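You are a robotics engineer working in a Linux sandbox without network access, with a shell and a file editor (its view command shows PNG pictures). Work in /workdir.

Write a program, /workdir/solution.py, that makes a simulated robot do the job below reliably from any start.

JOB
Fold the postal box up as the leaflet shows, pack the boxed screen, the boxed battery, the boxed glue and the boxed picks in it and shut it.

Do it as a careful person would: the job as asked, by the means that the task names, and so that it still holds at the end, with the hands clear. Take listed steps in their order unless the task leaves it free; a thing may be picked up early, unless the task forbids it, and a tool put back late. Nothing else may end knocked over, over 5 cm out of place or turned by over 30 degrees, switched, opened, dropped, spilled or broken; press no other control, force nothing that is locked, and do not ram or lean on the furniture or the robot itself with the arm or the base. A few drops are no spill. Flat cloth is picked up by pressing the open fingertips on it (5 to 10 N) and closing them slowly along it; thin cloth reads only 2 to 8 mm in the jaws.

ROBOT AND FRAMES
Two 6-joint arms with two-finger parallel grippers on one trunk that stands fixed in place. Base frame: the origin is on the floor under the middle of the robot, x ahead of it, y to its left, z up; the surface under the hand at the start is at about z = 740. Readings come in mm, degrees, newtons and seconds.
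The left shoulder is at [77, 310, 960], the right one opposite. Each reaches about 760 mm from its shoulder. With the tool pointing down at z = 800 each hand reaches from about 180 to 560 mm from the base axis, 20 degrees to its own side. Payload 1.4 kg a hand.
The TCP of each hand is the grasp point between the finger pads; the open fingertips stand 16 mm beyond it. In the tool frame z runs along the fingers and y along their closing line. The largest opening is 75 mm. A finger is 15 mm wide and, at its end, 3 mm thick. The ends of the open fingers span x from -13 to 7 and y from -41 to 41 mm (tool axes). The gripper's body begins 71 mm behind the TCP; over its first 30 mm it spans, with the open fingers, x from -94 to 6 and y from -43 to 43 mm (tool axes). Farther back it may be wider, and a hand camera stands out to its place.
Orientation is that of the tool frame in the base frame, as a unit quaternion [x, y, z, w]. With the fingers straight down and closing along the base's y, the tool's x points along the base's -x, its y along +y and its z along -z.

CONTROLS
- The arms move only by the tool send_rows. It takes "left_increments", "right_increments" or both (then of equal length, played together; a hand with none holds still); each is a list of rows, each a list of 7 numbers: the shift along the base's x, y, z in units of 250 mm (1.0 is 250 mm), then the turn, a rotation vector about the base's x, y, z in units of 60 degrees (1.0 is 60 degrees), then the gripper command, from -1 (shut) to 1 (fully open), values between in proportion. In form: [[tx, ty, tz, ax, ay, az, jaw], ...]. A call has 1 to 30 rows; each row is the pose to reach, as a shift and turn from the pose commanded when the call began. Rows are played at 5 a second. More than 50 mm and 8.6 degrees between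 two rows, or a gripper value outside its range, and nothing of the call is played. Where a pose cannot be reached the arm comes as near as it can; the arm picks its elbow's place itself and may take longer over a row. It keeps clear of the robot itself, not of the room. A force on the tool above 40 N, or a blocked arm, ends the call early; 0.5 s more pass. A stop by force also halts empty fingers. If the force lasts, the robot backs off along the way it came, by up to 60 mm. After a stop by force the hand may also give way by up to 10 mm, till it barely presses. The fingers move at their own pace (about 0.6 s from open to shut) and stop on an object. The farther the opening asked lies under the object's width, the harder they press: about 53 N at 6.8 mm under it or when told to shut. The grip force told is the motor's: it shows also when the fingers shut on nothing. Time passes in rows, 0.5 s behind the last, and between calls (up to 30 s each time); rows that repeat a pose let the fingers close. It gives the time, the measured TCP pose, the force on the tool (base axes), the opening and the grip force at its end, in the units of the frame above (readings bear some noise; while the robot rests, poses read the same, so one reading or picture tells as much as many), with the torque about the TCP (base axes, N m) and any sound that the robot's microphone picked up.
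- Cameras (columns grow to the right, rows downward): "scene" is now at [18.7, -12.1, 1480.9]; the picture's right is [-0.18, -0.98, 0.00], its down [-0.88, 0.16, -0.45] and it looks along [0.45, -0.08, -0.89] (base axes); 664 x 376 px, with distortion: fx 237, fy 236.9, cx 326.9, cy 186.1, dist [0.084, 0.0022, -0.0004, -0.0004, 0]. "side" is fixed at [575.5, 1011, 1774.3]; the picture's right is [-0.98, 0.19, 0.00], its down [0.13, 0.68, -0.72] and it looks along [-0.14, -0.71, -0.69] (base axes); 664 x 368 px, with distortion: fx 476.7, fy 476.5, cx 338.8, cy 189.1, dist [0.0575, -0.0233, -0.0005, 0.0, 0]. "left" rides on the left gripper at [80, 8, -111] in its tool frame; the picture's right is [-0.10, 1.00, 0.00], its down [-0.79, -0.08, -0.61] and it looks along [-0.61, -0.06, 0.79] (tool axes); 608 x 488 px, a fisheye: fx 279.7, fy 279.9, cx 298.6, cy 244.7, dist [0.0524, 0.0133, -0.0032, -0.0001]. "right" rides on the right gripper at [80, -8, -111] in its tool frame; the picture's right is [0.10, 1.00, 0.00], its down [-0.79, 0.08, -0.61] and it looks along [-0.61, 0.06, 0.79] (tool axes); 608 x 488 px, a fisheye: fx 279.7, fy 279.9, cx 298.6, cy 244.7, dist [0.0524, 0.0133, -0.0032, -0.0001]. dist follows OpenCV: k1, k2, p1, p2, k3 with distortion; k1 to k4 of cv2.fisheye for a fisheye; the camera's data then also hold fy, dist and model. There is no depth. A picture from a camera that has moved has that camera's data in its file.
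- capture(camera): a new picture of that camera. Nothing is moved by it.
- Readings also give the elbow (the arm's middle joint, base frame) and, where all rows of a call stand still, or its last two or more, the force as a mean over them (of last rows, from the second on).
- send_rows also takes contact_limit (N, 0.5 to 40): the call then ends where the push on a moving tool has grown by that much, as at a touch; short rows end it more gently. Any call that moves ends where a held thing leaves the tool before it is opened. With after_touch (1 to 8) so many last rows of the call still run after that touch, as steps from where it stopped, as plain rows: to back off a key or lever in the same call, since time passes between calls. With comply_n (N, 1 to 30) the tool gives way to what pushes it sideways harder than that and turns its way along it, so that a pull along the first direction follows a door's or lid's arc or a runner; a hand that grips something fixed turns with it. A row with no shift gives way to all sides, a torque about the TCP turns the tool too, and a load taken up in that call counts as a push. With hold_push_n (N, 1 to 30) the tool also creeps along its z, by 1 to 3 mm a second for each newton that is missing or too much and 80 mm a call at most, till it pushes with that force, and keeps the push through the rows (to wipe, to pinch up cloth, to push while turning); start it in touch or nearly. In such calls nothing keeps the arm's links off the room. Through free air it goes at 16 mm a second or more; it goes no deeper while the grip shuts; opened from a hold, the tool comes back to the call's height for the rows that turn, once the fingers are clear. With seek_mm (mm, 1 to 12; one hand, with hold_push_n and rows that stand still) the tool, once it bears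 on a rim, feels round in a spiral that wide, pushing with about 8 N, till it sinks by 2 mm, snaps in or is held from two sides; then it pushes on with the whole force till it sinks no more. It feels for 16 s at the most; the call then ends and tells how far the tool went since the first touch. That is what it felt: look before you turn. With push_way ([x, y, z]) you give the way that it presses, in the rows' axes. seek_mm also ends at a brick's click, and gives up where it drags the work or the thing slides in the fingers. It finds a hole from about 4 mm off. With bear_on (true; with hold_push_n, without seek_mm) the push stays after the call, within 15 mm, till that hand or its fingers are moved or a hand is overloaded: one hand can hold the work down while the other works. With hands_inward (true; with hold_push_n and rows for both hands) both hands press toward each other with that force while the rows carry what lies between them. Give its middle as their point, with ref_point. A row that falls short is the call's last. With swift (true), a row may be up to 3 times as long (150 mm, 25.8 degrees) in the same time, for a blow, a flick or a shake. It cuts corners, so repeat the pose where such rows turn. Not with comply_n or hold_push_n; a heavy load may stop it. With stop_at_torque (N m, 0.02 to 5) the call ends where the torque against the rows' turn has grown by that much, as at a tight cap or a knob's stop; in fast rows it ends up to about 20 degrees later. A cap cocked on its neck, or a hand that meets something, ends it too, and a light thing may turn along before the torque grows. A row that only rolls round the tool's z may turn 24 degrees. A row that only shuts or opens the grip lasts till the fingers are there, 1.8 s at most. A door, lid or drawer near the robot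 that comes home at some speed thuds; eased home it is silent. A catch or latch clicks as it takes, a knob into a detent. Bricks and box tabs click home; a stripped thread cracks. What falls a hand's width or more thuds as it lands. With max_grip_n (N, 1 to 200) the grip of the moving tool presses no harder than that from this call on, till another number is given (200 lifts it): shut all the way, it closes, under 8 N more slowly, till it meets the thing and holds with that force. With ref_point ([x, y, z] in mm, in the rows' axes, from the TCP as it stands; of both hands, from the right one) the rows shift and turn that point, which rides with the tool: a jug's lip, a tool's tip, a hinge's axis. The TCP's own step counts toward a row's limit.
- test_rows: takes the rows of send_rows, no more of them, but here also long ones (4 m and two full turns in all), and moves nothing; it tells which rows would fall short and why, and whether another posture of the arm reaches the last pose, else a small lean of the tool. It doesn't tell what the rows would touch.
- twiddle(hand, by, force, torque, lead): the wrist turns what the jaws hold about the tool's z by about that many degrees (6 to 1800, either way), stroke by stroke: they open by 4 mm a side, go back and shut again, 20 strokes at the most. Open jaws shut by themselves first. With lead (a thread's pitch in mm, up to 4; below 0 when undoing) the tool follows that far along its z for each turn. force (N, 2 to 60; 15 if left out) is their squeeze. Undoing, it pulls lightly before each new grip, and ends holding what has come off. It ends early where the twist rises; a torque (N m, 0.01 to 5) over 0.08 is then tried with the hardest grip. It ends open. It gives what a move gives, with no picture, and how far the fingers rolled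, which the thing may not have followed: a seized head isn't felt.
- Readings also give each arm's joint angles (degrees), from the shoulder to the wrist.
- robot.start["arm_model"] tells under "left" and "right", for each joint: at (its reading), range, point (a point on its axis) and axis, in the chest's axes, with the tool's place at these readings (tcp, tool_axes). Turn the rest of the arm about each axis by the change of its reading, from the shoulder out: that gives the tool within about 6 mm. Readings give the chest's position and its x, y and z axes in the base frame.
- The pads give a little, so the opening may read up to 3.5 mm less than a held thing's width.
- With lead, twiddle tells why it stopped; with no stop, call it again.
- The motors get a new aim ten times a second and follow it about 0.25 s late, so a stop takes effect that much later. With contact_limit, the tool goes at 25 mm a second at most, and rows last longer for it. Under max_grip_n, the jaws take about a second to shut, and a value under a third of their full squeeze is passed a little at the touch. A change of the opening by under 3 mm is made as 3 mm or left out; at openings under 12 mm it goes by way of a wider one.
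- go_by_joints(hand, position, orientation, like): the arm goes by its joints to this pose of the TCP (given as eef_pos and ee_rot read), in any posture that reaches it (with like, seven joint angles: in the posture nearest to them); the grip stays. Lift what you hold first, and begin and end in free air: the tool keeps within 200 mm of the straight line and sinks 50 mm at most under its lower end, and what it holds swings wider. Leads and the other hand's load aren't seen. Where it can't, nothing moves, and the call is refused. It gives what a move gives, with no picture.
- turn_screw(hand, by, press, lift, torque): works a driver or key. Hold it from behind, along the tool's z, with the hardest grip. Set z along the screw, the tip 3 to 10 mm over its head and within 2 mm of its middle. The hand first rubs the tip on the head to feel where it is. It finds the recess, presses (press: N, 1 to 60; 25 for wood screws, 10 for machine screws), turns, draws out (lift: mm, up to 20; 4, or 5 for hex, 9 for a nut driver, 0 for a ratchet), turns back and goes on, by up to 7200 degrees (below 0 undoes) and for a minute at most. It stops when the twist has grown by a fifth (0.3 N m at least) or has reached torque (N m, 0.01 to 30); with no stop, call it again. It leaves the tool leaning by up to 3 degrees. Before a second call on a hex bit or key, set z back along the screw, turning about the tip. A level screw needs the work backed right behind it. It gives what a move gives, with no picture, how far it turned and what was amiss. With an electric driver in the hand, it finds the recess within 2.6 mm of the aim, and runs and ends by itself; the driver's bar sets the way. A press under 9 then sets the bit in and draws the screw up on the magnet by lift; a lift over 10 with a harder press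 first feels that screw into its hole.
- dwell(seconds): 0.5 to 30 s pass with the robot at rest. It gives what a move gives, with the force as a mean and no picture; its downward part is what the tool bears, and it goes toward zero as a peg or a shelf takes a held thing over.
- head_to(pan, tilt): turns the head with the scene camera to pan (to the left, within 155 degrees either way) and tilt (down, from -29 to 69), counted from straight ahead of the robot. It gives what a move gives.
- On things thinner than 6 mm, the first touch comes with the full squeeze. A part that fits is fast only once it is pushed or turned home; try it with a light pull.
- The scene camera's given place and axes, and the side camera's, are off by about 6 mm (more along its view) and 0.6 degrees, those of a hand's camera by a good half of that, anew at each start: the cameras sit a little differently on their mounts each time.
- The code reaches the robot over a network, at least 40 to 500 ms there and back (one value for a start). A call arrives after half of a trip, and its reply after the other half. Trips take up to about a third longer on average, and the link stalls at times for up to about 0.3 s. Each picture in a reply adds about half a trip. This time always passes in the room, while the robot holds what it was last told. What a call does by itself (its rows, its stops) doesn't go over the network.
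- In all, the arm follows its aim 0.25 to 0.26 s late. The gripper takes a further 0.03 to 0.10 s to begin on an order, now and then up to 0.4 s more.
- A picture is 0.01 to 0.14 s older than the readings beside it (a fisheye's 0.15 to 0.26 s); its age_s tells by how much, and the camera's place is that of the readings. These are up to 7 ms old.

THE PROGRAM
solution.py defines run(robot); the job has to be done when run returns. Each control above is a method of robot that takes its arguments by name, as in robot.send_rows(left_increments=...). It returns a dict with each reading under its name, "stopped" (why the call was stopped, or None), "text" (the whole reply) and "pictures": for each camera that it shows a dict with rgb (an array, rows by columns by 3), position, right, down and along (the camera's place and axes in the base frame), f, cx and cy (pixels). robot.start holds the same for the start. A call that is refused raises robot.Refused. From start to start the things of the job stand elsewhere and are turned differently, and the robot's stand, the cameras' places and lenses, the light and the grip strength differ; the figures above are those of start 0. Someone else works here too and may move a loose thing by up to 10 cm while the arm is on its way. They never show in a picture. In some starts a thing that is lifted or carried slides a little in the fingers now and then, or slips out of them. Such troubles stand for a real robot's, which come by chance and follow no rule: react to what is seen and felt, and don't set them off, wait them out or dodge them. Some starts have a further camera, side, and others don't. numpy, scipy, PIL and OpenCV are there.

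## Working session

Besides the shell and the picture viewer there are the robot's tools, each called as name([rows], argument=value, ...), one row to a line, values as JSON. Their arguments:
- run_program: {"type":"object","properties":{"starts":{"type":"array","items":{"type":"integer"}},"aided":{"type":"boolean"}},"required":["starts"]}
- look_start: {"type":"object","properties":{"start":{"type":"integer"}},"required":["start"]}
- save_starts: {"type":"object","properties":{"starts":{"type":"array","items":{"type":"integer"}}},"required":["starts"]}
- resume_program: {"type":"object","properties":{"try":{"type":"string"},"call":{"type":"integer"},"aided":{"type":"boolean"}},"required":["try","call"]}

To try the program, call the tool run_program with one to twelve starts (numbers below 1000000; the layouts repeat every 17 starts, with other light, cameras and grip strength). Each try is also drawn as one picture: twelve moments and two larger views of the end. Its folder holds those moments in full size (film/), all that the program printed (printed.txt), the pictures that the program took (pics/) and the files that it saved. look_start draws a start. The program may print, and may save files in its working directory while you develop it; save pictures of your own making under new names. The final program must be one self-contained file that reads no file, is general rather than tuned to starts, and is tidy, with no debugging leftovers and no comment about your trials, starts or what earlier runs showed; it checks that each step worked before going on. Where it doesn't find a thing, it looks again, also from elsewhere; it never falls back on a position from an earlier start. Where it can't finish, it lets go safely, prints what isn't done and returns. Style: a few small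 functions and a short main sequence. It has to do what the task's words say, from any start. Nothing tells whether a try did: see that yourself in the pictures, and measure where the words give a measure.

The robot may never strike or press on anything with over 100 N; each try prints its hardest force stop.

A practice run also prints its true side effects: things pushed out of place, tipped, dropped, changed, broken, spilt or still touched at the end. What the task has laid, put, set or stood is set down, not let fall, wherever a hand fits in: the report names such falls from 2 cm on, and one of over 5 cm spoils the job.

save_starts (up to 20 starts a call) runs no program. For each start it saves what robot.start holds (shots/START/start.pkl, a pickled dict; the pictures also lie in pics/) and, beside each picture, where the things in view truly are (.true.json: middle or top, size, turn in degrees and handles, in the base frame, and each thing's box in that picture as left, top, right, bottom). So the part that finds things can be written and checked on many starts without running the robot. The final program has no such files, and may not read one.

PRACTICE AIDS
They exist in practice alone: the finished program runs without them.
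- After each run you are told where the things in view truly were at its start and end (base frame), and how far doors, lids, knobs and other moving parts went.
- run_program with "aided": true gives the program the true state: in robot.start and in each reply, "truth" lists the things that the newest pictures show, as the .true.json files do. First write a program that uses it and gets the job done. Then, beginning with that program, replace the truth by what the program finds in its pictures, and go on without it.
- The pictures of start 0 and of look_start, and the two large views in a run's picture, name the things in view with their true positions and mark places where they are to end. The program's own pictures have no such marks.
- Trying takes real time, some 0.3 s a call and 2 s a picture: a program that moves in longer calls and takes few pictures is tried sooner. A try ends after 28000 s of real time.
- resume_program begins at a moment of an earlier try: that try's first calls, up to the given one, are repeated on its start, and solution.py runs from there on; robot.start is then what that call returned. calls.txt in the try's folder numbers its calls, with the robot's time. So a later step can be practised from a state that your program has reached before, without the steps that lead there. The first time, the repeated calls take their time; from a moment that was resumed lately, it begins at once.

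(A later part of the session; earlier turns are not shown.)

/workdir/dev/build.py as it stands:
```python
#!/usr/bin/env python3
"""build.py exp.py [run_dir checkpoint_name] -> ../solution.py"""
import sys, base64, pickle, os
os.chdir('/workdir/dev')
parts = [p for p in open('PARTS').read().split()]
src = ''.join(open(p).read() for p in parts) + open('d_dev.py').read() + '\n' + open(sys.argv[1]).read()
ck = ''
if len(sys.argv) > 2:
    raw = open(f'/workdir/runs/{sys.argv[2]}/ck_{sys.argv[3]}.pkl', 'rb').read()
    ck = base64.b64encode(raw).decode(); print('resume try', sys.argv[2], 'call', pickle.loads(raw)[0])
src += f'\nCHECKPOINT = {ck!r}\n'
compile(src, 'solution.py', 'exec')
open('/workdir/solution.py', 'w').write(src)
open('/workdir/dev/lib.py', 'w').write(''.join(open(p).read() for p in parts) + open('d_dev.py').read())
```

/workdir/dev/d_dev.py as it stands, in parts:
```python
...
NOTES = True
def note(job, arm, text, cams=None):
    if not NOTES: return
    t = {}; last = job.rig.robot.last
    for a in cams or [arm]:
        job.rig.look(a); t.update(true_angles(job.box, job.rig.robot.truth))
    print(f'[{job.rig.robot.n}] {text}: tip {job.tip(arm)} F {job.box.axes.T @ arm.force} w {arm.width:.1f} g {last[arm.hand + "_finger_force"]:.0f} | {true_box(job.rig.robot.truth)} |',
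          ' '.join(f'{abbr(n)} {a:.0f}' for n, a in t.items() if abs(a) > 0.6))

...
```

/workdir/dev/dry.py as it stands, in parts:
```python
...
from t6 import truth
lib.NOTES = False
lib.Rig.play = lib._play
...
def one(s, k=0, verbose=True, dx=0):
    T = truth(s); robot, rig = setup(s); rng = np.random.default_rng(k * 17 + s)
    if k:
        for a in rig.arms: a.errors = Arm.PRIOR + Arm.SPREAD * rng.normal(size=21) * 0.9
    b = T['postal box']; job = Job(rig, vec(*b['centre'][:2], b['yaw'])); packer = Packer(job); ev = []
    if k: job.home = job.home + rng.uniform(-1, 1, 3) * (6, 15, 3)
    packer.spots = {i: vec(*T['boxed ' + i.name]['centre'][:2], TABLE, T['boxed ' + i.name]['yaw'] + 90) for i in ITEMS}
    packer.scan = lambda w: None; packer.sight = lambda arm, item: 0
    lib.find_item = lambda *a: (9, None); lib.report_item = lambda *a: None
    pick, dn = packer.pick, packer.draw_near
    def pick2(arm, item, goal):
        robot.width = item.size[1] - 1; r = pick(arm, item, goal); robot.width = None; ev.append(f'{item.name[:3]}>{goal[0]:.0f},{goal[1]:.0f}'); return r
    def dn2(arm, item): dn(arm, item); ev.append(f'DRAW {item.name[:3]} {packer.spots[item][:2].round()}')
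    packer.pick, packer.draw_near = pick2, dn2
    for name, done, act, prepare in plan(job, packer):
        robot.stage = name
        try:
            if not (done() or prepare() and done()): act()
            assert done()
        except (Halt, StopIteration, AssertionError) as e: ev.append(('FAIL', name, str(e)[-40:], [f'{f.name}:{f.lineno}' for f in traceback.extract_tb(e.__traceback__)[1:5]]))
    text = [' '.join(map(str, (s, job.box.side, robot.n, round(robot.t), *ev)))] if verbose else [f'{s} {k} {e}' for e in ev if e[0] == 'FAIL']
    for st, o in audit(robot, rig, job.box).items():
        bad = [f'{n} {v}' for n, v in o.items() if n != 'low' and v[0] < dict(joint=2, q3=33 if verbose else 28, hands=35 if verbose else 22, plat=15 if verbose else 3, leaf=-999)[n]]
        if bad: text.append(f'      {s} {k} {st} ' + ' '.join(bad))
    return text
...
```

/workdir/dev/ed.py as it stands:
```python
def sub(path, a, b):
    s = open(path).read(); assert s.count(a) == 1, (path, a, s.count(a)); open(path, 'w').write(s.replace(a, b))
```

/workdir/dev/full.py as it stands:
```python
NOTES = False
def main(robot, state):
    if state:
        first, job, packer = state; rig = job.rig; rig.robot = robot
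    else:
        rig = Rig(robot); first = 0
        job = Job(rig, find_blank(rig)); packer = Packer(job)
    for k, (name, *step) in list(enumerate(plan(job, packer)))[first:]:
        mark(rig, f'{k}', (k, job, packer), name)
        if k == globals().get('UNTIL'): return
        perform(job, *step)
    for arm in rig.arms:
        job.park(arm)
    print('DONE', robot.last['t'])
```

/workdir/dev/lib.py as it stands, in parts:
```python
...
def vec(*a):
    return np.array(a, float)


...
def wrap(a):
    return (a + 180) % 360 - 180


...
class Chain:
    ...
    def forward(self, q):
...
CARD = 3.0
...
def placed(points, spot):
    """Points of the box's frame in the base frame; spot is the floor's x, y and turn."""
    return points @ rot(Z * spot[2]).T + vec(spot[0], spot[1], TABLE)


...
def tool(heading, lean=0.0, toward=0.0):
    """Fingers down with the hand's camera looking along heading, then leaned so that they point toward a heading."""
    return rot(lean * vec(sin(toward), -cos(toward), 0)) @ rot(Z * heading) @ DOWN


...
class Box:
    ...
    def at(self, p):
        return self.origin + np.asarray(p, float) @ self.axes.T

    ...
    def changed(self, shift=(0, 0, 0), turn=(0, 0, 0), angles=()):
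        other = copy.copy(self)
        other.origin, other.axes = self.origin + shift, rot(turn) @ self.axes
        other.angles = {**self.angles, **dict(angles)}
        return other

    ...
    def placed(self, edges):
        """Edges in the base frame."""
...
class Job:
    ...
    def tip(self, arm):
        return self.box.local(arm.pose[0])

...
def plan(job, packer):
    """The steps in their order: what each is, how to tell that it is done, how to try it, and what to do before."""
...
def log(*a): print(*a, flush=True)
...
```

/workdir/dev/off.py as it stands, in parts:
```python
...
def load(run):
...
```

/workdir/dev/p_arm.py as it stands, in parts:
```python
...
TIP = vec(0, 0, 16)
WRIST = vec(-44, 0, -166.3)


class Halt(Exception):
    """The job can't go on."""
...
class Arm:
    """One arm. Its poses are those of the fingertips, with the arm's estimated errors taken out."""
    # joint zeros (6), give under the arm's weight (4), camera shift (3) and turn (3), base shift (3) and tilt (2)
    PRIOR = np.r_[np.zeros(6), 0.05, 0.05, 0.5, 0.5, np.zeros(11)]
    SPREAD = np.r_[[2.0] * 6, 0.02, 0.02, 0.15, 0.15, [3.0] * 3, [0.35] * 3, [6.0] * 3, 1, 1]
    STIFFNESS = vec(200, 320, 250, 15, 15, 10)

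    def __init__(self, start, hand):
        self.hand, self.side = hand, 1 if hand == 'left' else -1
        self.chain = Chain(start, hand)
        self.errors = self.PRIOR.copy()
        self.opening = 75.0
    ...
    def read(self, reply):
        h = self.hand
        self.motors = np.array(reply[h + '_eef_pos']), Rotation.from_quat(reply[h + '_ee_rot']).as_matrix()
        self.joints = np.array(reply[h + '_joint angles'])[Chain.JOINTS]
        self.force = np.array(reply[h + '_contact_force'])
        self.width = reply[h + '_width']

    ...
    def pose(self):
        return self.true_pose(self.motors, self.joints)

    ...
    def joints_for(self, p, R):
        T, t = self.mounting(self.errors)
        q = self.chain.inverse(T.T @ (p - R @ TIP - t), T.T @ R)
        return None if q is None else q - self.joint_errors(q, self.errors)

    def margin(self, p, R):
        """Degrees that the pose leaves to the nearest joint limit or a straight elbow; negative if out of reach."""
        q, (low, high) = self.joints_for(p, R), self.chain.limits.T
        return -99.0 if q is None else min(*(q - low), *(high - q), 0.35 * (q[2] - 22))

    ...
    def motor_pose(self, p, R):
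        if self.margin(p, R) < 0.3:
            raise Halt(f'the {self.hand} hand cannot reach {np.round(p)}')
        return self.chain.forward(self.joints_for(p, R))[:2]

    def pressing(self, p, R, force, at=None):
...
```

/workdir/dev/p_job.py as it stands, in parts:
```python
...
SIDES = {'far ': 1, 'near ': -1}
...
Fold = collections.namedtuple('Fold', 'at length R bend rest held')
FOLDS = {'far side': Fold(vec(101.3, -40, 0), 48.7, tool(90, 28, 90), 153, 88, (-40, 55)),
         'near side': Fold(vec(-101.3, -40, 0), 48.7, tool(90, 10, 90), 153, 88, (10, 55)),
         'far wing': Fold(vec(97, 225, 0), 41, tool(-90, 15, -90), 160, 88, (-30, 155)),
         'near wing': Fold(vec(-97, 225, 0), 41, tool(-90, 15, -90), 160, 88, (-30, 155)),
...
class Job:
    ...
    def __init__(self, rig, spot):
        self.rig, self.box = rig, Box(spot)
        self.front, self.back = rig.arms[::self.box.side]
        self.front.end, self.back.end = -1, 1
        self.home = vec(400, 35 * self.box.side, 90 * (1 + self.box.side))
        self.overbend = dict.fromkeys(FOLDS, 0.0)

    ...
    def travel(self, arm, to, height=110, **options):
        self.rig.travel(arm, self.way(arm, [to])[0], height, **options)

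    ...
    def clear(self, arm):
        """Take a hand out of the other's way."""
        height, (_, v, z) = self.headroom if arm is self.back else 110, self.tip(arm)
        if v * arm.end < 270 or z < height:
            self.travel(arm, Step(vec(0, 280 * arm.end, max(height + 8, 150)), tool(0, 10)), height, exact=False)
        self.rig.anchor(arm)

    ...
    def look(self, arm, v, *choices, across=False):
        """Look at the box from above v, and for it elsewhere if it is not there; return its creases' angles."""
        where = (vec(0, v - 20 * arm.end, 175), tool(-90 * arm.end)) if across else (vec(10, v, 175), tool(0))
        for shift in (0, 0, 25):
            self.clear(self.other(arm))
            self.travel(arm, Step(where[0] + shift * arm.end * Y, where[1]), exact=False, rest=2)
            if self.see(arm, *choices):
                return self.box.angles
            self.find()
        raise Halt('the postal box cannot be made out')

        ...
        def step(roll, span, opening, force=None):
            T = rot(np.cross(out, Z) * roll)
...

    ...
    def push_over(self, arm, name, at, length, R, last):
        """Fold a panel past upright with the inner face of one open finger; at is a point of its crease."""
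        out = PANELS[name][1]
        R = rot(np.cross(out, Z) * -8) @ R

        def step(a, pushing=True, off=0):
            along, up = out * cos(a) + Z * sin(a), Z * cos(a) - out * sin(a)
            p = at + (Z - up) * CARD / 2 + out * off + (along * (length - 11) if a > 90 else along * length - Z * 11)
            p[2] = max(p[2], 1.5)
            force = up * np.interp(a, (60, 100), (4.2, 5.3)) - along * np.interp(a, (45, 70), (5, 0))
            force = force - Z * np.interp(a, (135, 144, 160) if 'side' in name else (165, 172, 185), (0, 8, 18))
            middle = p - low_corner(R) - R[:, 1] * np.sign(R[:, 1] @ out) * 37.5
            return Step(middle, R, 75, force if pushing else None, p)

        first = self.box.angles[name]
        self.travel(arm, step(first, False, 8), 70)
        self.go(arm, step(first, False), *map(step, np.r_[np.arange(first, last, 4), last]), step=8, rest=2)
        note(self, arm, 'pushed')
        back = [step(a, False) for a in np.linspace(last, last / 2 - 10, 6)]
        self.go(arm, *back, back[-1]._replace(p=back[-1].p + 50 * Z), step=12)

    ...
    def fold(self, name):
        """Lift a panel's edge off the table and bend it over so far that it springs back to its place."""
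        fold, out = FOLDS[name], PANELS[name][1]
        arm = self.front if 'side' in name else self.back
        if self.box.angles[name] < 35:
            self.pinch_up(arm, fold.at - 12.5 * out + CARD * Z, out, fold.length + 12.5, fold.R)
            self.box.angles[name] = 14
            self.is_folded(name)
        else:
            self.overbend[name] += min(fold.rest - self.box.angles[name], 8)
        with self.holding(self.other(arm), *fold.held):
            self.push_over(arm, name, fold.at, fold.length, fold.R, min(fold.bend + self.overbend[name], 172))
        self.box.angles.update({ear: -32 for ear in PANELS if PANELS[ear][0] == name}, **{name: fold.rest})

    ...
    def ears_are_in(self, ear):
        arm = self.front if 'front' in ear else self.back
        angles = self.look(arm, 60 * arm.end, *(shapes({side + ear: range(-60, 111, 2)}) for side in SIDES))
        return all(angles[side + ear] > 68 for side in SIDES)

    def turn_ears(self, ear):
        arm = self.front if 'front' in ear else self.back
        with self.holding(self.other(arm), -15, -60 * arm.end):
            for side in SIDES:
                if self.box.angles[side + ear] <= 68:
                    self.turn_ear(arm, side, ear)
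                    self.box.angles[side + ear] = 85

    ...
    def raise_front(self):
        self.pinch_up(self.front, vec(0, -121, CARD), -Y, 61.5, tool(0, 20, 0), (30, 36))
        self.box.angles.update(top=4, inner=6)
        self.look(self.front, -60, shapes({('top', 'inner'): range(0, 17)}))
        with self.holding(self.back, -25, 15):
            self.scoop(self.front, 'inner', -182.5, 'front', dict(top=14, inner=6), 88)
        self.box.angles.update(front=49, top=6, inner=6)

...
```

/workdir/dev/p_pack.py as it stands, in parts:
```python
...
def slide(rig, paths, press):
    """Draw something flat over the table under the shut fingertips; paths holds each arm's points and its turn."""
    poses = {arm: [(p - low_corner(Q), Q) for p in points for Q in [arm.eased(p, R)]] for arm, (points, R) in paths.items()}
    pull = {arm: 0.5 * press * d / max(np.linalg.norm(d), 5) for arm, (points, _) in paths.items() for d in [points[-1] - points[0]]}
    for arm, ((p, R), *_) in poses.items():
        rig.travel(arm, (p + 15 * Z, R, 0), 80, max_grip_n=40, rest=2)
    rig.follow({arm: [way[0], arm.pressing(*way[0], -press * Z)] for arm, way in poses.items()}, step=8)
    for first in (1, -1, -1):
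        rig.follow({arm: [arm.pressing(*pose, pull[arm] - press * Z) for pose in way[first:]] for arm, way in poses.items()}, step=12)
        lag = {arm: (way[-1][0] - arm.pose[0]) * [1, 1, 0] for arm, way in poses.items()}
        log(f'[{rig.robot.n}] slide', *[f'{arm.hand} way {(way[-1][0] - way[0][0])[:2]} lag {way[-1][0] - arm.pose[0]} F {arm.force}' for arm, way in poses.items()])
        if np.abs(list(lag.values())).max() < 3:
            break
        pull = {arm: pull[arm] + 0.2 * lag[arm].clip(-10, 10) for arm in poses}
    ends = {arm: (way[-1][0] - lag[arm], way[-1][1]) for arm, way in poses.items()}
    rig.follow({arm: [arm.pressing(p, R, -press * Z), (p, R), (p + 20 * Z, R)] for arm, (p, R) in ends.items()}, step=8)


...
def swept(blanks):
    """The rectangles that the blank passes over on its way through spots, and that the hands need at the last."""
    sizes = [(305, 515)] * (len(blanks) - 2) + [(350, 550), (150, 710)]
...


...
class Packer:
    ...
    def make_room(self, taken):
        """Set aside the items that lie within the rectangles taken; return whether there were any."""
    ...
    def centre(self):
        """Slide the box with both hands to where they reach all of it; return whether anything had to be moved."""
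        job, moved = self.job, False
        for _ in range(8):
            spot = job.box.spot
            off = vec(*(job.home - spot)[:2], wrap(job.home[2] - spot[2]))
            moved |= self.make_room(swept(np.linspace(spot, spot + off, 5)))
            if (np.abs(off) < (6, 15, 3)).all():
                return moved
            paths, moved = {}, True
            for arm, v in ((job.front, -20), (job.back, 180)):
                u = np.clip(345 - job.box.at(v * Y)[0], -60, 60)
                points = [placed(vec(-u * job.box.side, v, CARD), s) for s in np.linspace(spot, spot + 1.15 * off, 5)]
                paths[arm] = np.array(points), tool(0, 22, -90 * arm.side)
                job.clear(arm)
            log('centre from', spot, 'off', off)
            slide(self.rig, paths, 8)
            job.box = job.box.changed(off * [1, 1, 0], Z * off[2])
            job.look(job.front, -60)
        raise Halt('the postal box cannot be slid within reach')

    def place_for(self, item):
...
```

View /tmp/a.png

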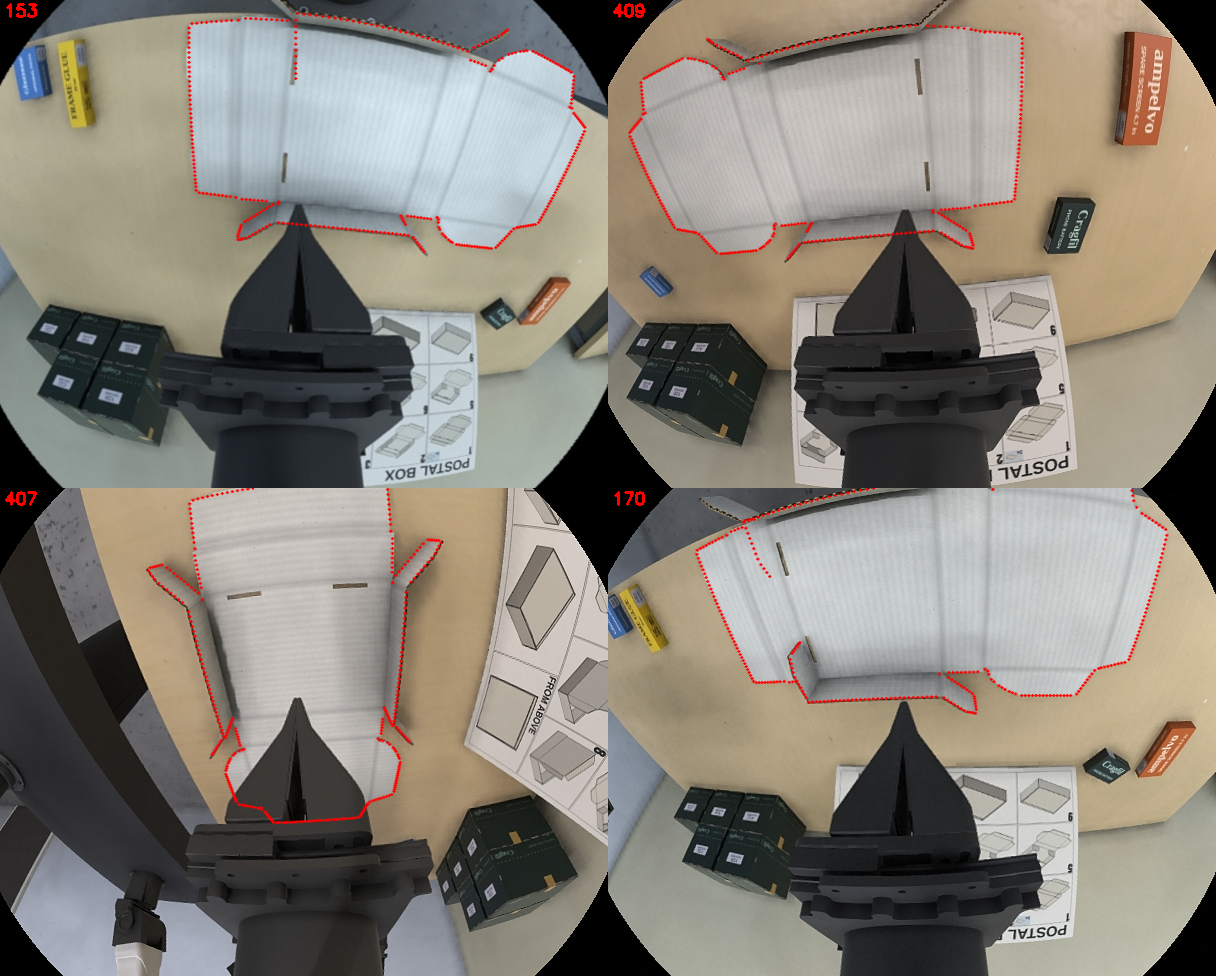

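```bash
cd /workdir/dev && sed -n '186,196p' /workdir/runs/057_start5/calls.txt | cut -c1-200; grep -n 'stopped\|^blank' -A0 /workdir/runs/057_start5/log.txt | cut -c1-260 | head -8; grep '^blank' -A1 /workdir/runs/057_start*/log.txt | cut -c1-250; python3 - <<'E'
from off import *
for s in (5, 0, 9, 10, 12, 16):
    rig, V = load(f'057_start{s}')
    print(s, rig.left.errors.round(2)[[0,1,2,3,4,5]], (rig.left.errors[6:10]*100).round(), rig.left.errors[16:], '|', rig.right.errors[:6], (rig.right.errors[6:10]*100).round(), rig.right.errors[16:])
E
```

```text
186 376.1 s send_rows
187 378.8 s send_rows
188 386.1 s send_rows
189 387.8 s send_rows
190 390.2 s send_rows
191 392.7 s send_rows
192 393.6 s go_by_joints
193 398.5 s send_rows
194 399.4 s go_by_joints
195 402.1 s send_rows
196 403.5 s send_rows
3:blank [410.   81.3 146.1] 17 [0.2 0.4 0.5 0.7 1.  0.7 0.8 0.7 0.5 0.5 0.5 0.6 0.6 1.2 0.7 0.5 0.4] [-3. -0.] [-1. -2.]
--
74:   [189] stopped: stopped in row 6 (left hand): the force on the tool passed its limit at 43 N (the readings are from after the stop); the commanded pose is now the measured one
--
76:   [189] stopped in row 6 (left hand) the force on the tool passed its limit at 43 N (the readings are from after the stop); the commanded pose is now the measured one
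77:HALT stopped in row 6 (left hand): the force on the tool passed its limit at 43 N (the readings are from after the stop); the commanded pose is now the measured one ['fold:1017', 'pinch_up:975', 'go:871', 'follow:266']
--
111:   [217] stopped: stopped in row 4 (left hand): the force on the tool passed its limit at 46 N (the readings are from after the stop); the commanded pose is now the measured one
/workdir/runs/057_start0/log.txt:blank [354.8 -15.2 159.6] 17 [0.2 0.4 0.6 0.7 0.7 0.8 0.6 0.4 0.4 0.5 0.5 0.6 0.6 1.1 0.6 0.5 0.5] [ 2. -2.] [ 3. -3.]
/workdir/runs/057_start0/log.txt-[38] == 0 fold the far side
--
/workdir/runs/057_start10/log.txt:blank [480.9  70.1 164.5] 17 [0.2 0.3 0.5 0.8 0.8 0.9 0.7 0.7 0.5 0.5 0.7 0.3 0.7 0.9 0.9 0.5 0.5] [ 2. -5.] [ 4. -6.]
/workdir/runs/057_start10/log.txt-[38] == 0 fold the far side
--
/workdir/runs/057_start12/log.txt:blank [342.5 -43.7   9.5] 17 [0.2 0.6 0.8 0.5 0.9 1.3 0.9 0.6 0.5 0.3 0.7 0.3 0.9 0.9 0.7 0.4 0.4] [ 3. -2.] [ 1. -1.]
/workdir/runs/057_start12/log.txt-[38] == 0 fold the far side
--
/workdir/runs/057_start16/log.txt:blank [453.   -7.4 -20.7] 17 [0.2 0.4 0.4 0.6 0.9 0.8 0.8 0.4 0.6 0.4 0.5 1.2 0.6 0.8 0.8 0.6 0.7] [-2.  2.] [-6.  4.]
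/workdir/runs/057_start16/log.txt-[38] == 0 fold the far side
--
/workdir/runs/057_start5/log.txt:blank [410.   81.3 146.1] 17 [0.2 0.4 0.5 0.7 1.  0.7 0.8 0.7 0.5 0.5 0.5 0.6 0.6 1.2 0.7 0.5 0.4] [-3. -0.] [-1. -2.]
/workdir/runs/057_start5/log.txt-[38] == 0 fold the far side
--
/workdir/runs/057_start9/log.txt:blank [463.6  16.3  -1.2] 17 [0.2 0.4 0.4 0.8 0.9 1.1 0.8 0.4 0.5 0.5 0.7 1.3 0.8 1.1 0.6 0.7 0.5] [-2.  0.] [-8.  4.]
/workdir/runs/057_start9/log.txt-[38] == 0 fold the far side
5 [ 0.7 -0.4 -0.1 -5.2 -1.8 -0.5] [ 7.  5. 44. 61.] [-10.2   1.9   0.4   0.1  -0.8] | [-0.4  0.4  0.4  1.9  2.3  4.2] [ 5.  5. 55. 55.] [11.6 -0.8 -2.4  0.5 -1.2]
0 [ 0.   0.2  0.7 -0.3  1.4  1.2] [ 5.  4. 44. 59.] [ 0.8  0.7  0.4 -0.  -1.2] | [ 0.2  0.6  0.1 -0.2 -1.  -3.1] [ 4.  5. 56. 62.] [ 0.6  1.1  1.   0.  -1.2]
9 [ 0.4 -0.  -0.4 -3.  -0.9  3.5] [ 6.  5. 50. 60.] [-8.7  2.5 -2.4 -0.1 -1.3] | [-1.1 -0.1  0.5  0.7 -1.9  0.5] [ 5.  5. 48. 65.] [ 6.5 -3.5 -4.3  0.3 -1.1]
10 [ 0.1 -0.2  0.4 -1.3 -0.1 -1.5] [ 6.  5. 45. 62.] [-2.8 -0.6 -0.7 -0.2 -1. ] | [ 0.2 -0.1  0.   0.2  1.1  2.6] [ 5.  5. 58. 59.] [ 0.9 -0.8 -2.1 -0.1 -0.9]
12 [-0.5  0.5 -1.  -1.1 -1.2 -2.6] [ 4.  4. 44. 60.] [-1.1  0.  -2.1 -0.1 -1. ] | [ 0.4 -0.2 -0.2 -2.7  1.1  3.3] [ 5.  5. 47. 63.] [-3.1 -1.8 -1.2  0.1 -0.8]
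16 [ 0.6 -0.7 -0.  -4.2  0.1  2.3] [ 7.  5. 50. 59.] [-5.8  1.4  0.7 -0.  -0.5] | [-1.1  0.2 -0.1  0.2 -1.6  0.9] [ 5.  5. 63. 61.] [ 5.5 -1.7 -1.7  0.  -1. ]
```

```bash
cd /workdir/dev && cat > /tmp/ed3.py <<'E'
from ed import sub
s = open('p_pack.py').read()
a = s.index('        job, moved = self.job, False'); b = s.index("        raise Halt('the postal box cannot be slid")
s = s[:a] + '''        job, moved = self.job, False
        for slack in range(6, 20, 2):
            spot, ends = job.box.spot, {job.front: -45, job.back: 265}
            off = vec(*(job.home - spot)[:2], wrap(job.home[2] - spot[2]))
            moved |= self.make_room(swept(np.linspace(spot, spot + off, 5)))
            shifts = np.array([placed(v * Y, job.home) - placed(v * Y, spot) for v in ends.values()])
            if (np.abs(shifts[:, :2]) <= ((7, 15), (15, 15))).all():
                return moved
            gain, paths, moved = 1.08 + slack / np.linalg.norm(shifts, axis=1).max(), {}, True
            for arm, v in ends.items():
                u = np.clip(345 - job.box.at(v * Y)[0], -55, 55)
                points = [placed(vec(-u * job.box.side, v, CARD), s) for s in np.linspace(spot, spot + gain * off, 5)]
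                paths[arm] = np.array(points), tool(0, 22, -90 * arm.side)
                job.clear(arm)
            log('centre from', spot, 'off', off, 'shifts', shifts[:, :2].ravel())
            slide(self.rig, paths, 9)
            job.box = job.box.changed(off * [1, 1, 0], Z * off[2])
            job.look(job.front, -60)
''' + s[b:]
open('p_pack.py', 'w').write(s)
sub('p_pack.py', '0.5 * press * d', '0.55 * press * d')
sub('p_job.py', 'vec(400, 35 * self.box.side', 'vec(393, 28 * self.box.side')
sub('p_job.py', 'tool(90, 28, 90), 153', 'tool(90, 28, 90), 161')
sub('p_job.py', 'tool(90, 10, 90), 153', 'tool(90, 10, 90), 161')
sub('p_job.py', "{ear: -32 for ear", "{ear: -40 for ear")
sub('p_job.py', "for side in SIDES))\n        return all(", "for side in SIDES), across=True)\n        return all(")
sub('p_job.py', "else (vec(10, v, 175), tool(0))", "else (vec(-15, v, 175), tool(0))")
sub('p_job.py', """        first = self.box.angles[name]
        start = next(a for a in np.arange(max(first, -15), 120) if arm.margin(*self.box.pose(*step(a, 0)[:2])) > 3)
        turned = next(a for a in np.arange(start, 120) if arm.margin(*self.box.pose(*step(first, 0, a)[:2])) > 3)
        self.travel(arm, step(first, 60, turned, self.box.angles[wall]), 80)
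""", """        first = max(self.box.angles[name], -22)
        reached = lambda s: arm.margin(*self.box.pose(s.p, s.R)) > 2
        turned = next((a for a in np.arange(max(first, -15), 90) if reached(step(first, 0, a))), 0)
        start = next((a for a in np.arange(turned, 90) if reached(step(a - 5, 0, a))), 0)
        self.travel(arm, step(first, 66, turned, self.box.angles[wall]), 80)
""")
sub('p_arm.py', """        return self.chain.forward(self.joints_for(p, R))[:2]
""", """        p, R = self.chain.forward(self.joints_for(p, R))[:2]
        return np.maximum(p, NEAREST), R
""")
sub('p_arm.py', "WRIST = vec(-44, 0, -166.3)\n", "WRIST = vec(-44, 0, -166.3)\nNEAREST = vec(229, -np.inf, -np.inf)\n")
sub('p_arm.py', "0.05, 0.05, 0.5, 0.5, np.zeros(11)]", "0.05, 0.05, 0.5, 0.58, np.zeros(10), -1]")
sub('full.py', "    for k, (name, *step) in list(enumerate(plan(job, packer)))[first:]:\n", "    if not state: packer.centre()\n    for k, (name, *step) in list(enumerate(plan(job, packer)))[first:]:\n")
sub('dry.py', "rng.uniform(-1, 1, 3) * (6, 15, 3)", "rng.uniform(-1, 1, 3) * (7, 15, 2) + (2, 0, 0)")
E
PYTHONPATH=. python3 /tmp/ed3.py && sed 's/NOTES = False/NOTES = True; UNTIL = 1/' full.py > e33.py && python3 build.py e33.py && (python3 dry.py 1 2 3 > /tmp/dry12.txt 2>&1 &)
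```

```text
(no output)
```

run_program(starts=[5], aided=true)

```text
start 5: the program ran to its end; ended at 238 s after 108 calls; force stops 0; side effects: none; picture: runs/058_start5/film.png
truly, at the start (base frame, mm): postal box middle [404.0, 89.0, 741.0], turned 147.0 degrees; boxed screen middle [415.0, 417.0, 749.0], turned -104.0 degrees; postal box inside top [403.0, 87.0, 743.0], turned 147.0 degrees; boxed battery middle [586.0, 399.0, 749.0], turned -174.0 degrees; boxed glue middle [600.0, -415.0, 750.0], turned 67.0 degrees; boxed picks middle [363.0, -335.0, 748.0], turned -120.0 degrees; postal box lid middle [293.0, -85.0, 741.0], turned to -0.0 degrees (shut 90.0, open 0.0); postal box right side middle [298.0, 156.0, 741.0], turned to 0.0 degrees (shut 90.0, open 0.0); postal box left lid wing middle [388.0, -150.0, 741.0], turned to 0.0 degrees (shut 90.0, open 0.0); postal box lid flap middle [241.0, -166.0, 741.0], turned to 0.0 degrees (shut 90.0, open 0.0); postal box right back ear middle [241.0, 68.0, 741.0], turned to 0.0 degrees (shut 90.0, open 0.0); postal box back wall middle [347.0, 0.0, 741.0], turned to -0.0 degrees (shut 90.0, open 0.0); postal box right front ear middle [356.0, 247.0, 741.0], turned to -0.0 degrees (shut 90.0, open 0.0); postal box left back ear middle [453.0, -68.0, 741.0], turned to 0.0 degrees (shut 90.0, open 0.0); postal box right lid wing middle [194.0, -25.0, 741.0], turned to 0.0 degrees (shut 90.0, open 0.0); postal box front wall middle [461.0, 178.0, 741.0], turned to -0.0 degrees (shut 90.0, open 0.0)
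truly, at the end (base frame, mm): postal box middle [388.0, 35.0, 742.0], turned -179.0 degrees; boxed screen middle [415.0, 417.0, 749.0], turned -104.0 degrees; postal box inside top [388.0, 33.0, 743.0], turned -179.0 degrees; boxed battery middle [586.0, 399.0, 749.0], turned -174.0 degrees; boxed glue middle [600.0, -415.0, 750.0], turned 67.0 degrees; boxed picks middle [335.0, -432.0, 748.0], turned -89.0 degrees; postal box lid flap middle [394.0, -267.0, 742.0], turned to 0.0 degrees (shut 90.0, open 0.0); postal box lid middle [393.0, -171.0, 741.0], turned to 0.0 degrees (shut 90.0, open 0.0); postal box left side middle [492.0, 37.0, 766.0], turned to 83.9 degrees (shut 90.0, open 0.0); postal box front wall middle [386.0, 141.0, 742.0], turned to 0.0 degrees (shut 90.0, open 0.0); postal box right lid wing middle [277.0, -177.0, 742.0], turned to 0.0 degrees (shut 90.0, open 0.0); postal box wall top middle [386.0, 168.0, 742.0], turned to -0.0 degrees (shut 90.0, open 0.0); postal box left front ear middle [507.0, 139.0, 764.0], turned to -35.1 degrees (shut 90.0, open 0.0); postal box left lid wing middle [508.0, -172.0, 742.0], turned to 0.0 degrees (shut 90.0, open 0.0); postal box inner wall middle [385.0, 195.0, 742.0], turned to -0.0 degrees (shut 90.0, open 0.0); postal box right side middle [263.0, 32.0, 742.0], turned to 0.0 degrees (shut 90.0, open 0.0)
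truly, parts that move: postal box lid turns from 90 (shut) to 0 (open) degrees: -0 at the start, -0 to -0 on the way, 0 at the end; postal box right side turns from 90 (shut) to 0 (open) degrees: 0 at the start, 0 to 0 on the way, 0 at the end; postal box left lid wing turns from 90 (shut) to 0 (open) degrees: 0 at the start, 0 to 0 on the way, 0 at the end; postal box lid flap turns from 90 (shut) to 0 (open) degrees: 0 at the start, 0 to 0 on the way, 0 at the end; postal box right back ear turns from 90 (shut) to 0 (open) degrees: 0 at the start, 0 to 0 on the way, 0 at the end; postal box back wall turns from 90 (shut) to 0 (open) degrees: -0 at the start, -0 to -0 on the way, -0 at the end; postal box right front ear turns from 90 (shut) to 0 (open) degrees: -0 at the start, -0 to -0 on the way, 0 at the end; postal box left back ear turns from 90 (shut) to 0 (open) degrees: 0 at the start, -44 to 0 on the way, -35.1 at the end
```

```bash
cd /workdir/dev && ./lg | grep -v 'close \|scan\|grip \|put\|TIGHT\|search\|moved\|^  ' | cut -c1-180; cat /tmp/dry12.txt | cut -c1-200
```

```text
058_start5
centre from [410.4  81.5 146. ] off [-17.4 -53.5  34. ] shifts [-42.5 -45.8 130.7 -98.7]
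[58] slide left way [-56.9 -86.7] lag [1.2 2.1 0.4] F [ 2.5  3.8 11. ] right way [156.3 -69.8] lag [0.1 8.9 1.5] F [-5.6  0.3  7.6]
[59] slide left way [-56.9 -86.7] lag [1.  2.2 0.5] F [ 2.2  4.6 13. ] right way [156.3 -69.8] lag [-0.5  6.3  1.6] F [-5.3 -0.6  8.6]
[60] slide left way [-56.9 -86.7] lag [0.9 2.1 0.4] F [ 2.4  1.9 12.3] right way [156.3 -69.8] lag [-0.4  5.3  1.4] F [-3.9 -3.4 10.9]
[64] look l [391.6  27.1] -4.6 q0.96 | 387,35,742 177 t0 | 
centre from [391.6  27.1 175.4] off [1.4 0.9 4.6] shifts [-2.2  1.1 22.5  0.1]
[69] slide left way [-3.3 -4.3] lag [1.2 0.4 0.3] F [ 3.4  4.3 11.1] right way [32.3 -2.3] lag [1.3 5.5 0.5] F [-5.5 -0.8  6.6]
[70] slide left way [-3.3 -4.3] lag [1.2 0.6 0.3] F [ 3.9  4.8 14.9] right way [32.3 -2.3] lag [0.6 3.6 0.5] F [-7.3 -1.2  8.9]
[71] slide left way [-3.3 -4.3] lag [1.2 0.9 0.4] F [ 1.5  5.8 13.1] right way [32.3 -2.3] lag [0.6 3.2 0.4] F [-6.1 -2.4  9.4]
[75] look l [393.3  25.2] -0.4 q0.93 | 389,33,742 -179 t0 | 
[75] == 0 fold the far side
[77] look l [393.7  24.9] -0.6 q1.00 | 389,33,742 -179 t0 | FS 0/0 FFE 0 FBE 0
[80] landed: tip [116.2 -40.2  -6.4] F [-6.2 -2.  27.3] w 65.5 g 0 | 389,33,741 -179 t0 | 
[82] closed: tip [117.9 -39.   -5.8] F [-0.5 -1.1 26.8] w 59.8 g 14 | 390,33,741 -179 t0 | 
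[84] roll 19 w 59.8: tip [109.1 -41.7   3.1] F [-1.  -1.7 30.1] w 57.8 g 11 | 390,33,741 -179 t0 | FS 28
[87] landed: tip [118.5 -39.5  -3.8] F [ 2.1 -0.7 27.7] w 65.3 g 0 | 390,33,741 -179 t0 | FS 9
[89] closed: tip [116.4 -39.2  -4.2] F [ 1.3 -0.9 28.3] w 61.4 g 11 | 390,33,741 -179 t0 | FS 9
[91] roll 33 w 61.4: tip [103.8 -42.1   7.5] F [-2.4 -1.9 28.3] w 53.4 g 4 | 390,33,741 -179 t0 | FS 53
[95] look l [395.6  27.6] -0.4 q0.99 | 390,33,742 -179 t0 | FS 18/24 FFE 0/0 FBE 0
[102] pushed: tip [ 30.1 -42.7  13.6] F [ 1.  -2.2 28. ] w 74.3 g 0 | 388,34,741 -179 t0 | FS 152 FFE -44 FBE -44
[108] look l [394.2  27.9] -0.2 q0.95 | 388,35,742 -179 t0 | FS 83/84 FFE -36/-35 FBE -36
[108] == 1 fold the near side
```

```bash
cd /workdir/dev && python3 - <<'E'
from ed import sub
sub('d_dev.py', """    if not NOTES: return
    t = {}; last = job.rig.robot.last
""", """    t = {}; last = job.rig.robot.last
    if not NOTES: return log(f'  . [{job.rig.robot.n}] {text}: tip {job.tip(arm)} F {job.box.axes.T @ arm.force} w {arm.width:.1f}')
""")
E
sleep 200; cat /tmp/dry12.txt | cut -c1-200; python3 build.py full.py
```

```text
      6 1 pack the boxed battery joint (1, 'park:900')
      11 1 turn the back ears in hands (11, 'turn_ear:1048')
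      11 1 fold the near wing hands (17, 'push_over:1000')
      11 1 lift the lid hands (16, 'lift_lid:1198')
      1 2 turn the back ears in hands (11, 'turn_ear:1045')
      1 2 fold the far wing hands (19, 'push_over:1000')
      1 3 turn the back ears in hands (20, 'turn_ear:1045')
      3 3 fold the near side hands (21, 'push_over:1000')
      3 3 turn the back ears in hands (17, 'turn_ear:1045')
      3 3 lock the front wall hands (8, 'roll_front:1091')
      3 3 fold the far wing hands (14, 'push_over:999')
      3 3 fold the near wing hands (18, 'push_over:1000')
      3 3 fold the flap hands (17, 'push_over:1000')
      6 3 turn the front ears in hands (18, 'turn_ear:1045')
      13 3 turn the back ears in hands (11, 'turn_ear:1045')
      13 3 fold the far wing hands (18, 'push_over:1000')
```

```bash
cd /workdir/dev && sed -i 's/(-40, 55))/(-40, 68))/; s/(10, 55))/(10, 68))/; s/(-30, 155))/(-30, 143))/; s/-15, -60 \* arm.end)/-15, -70 * arm.end)/; s/self.holding(self.back, -25, 15)/self.holding(self.back, -25, 28)/' p_job.py && python3 build.py full.py
```

```text
(no output)
```

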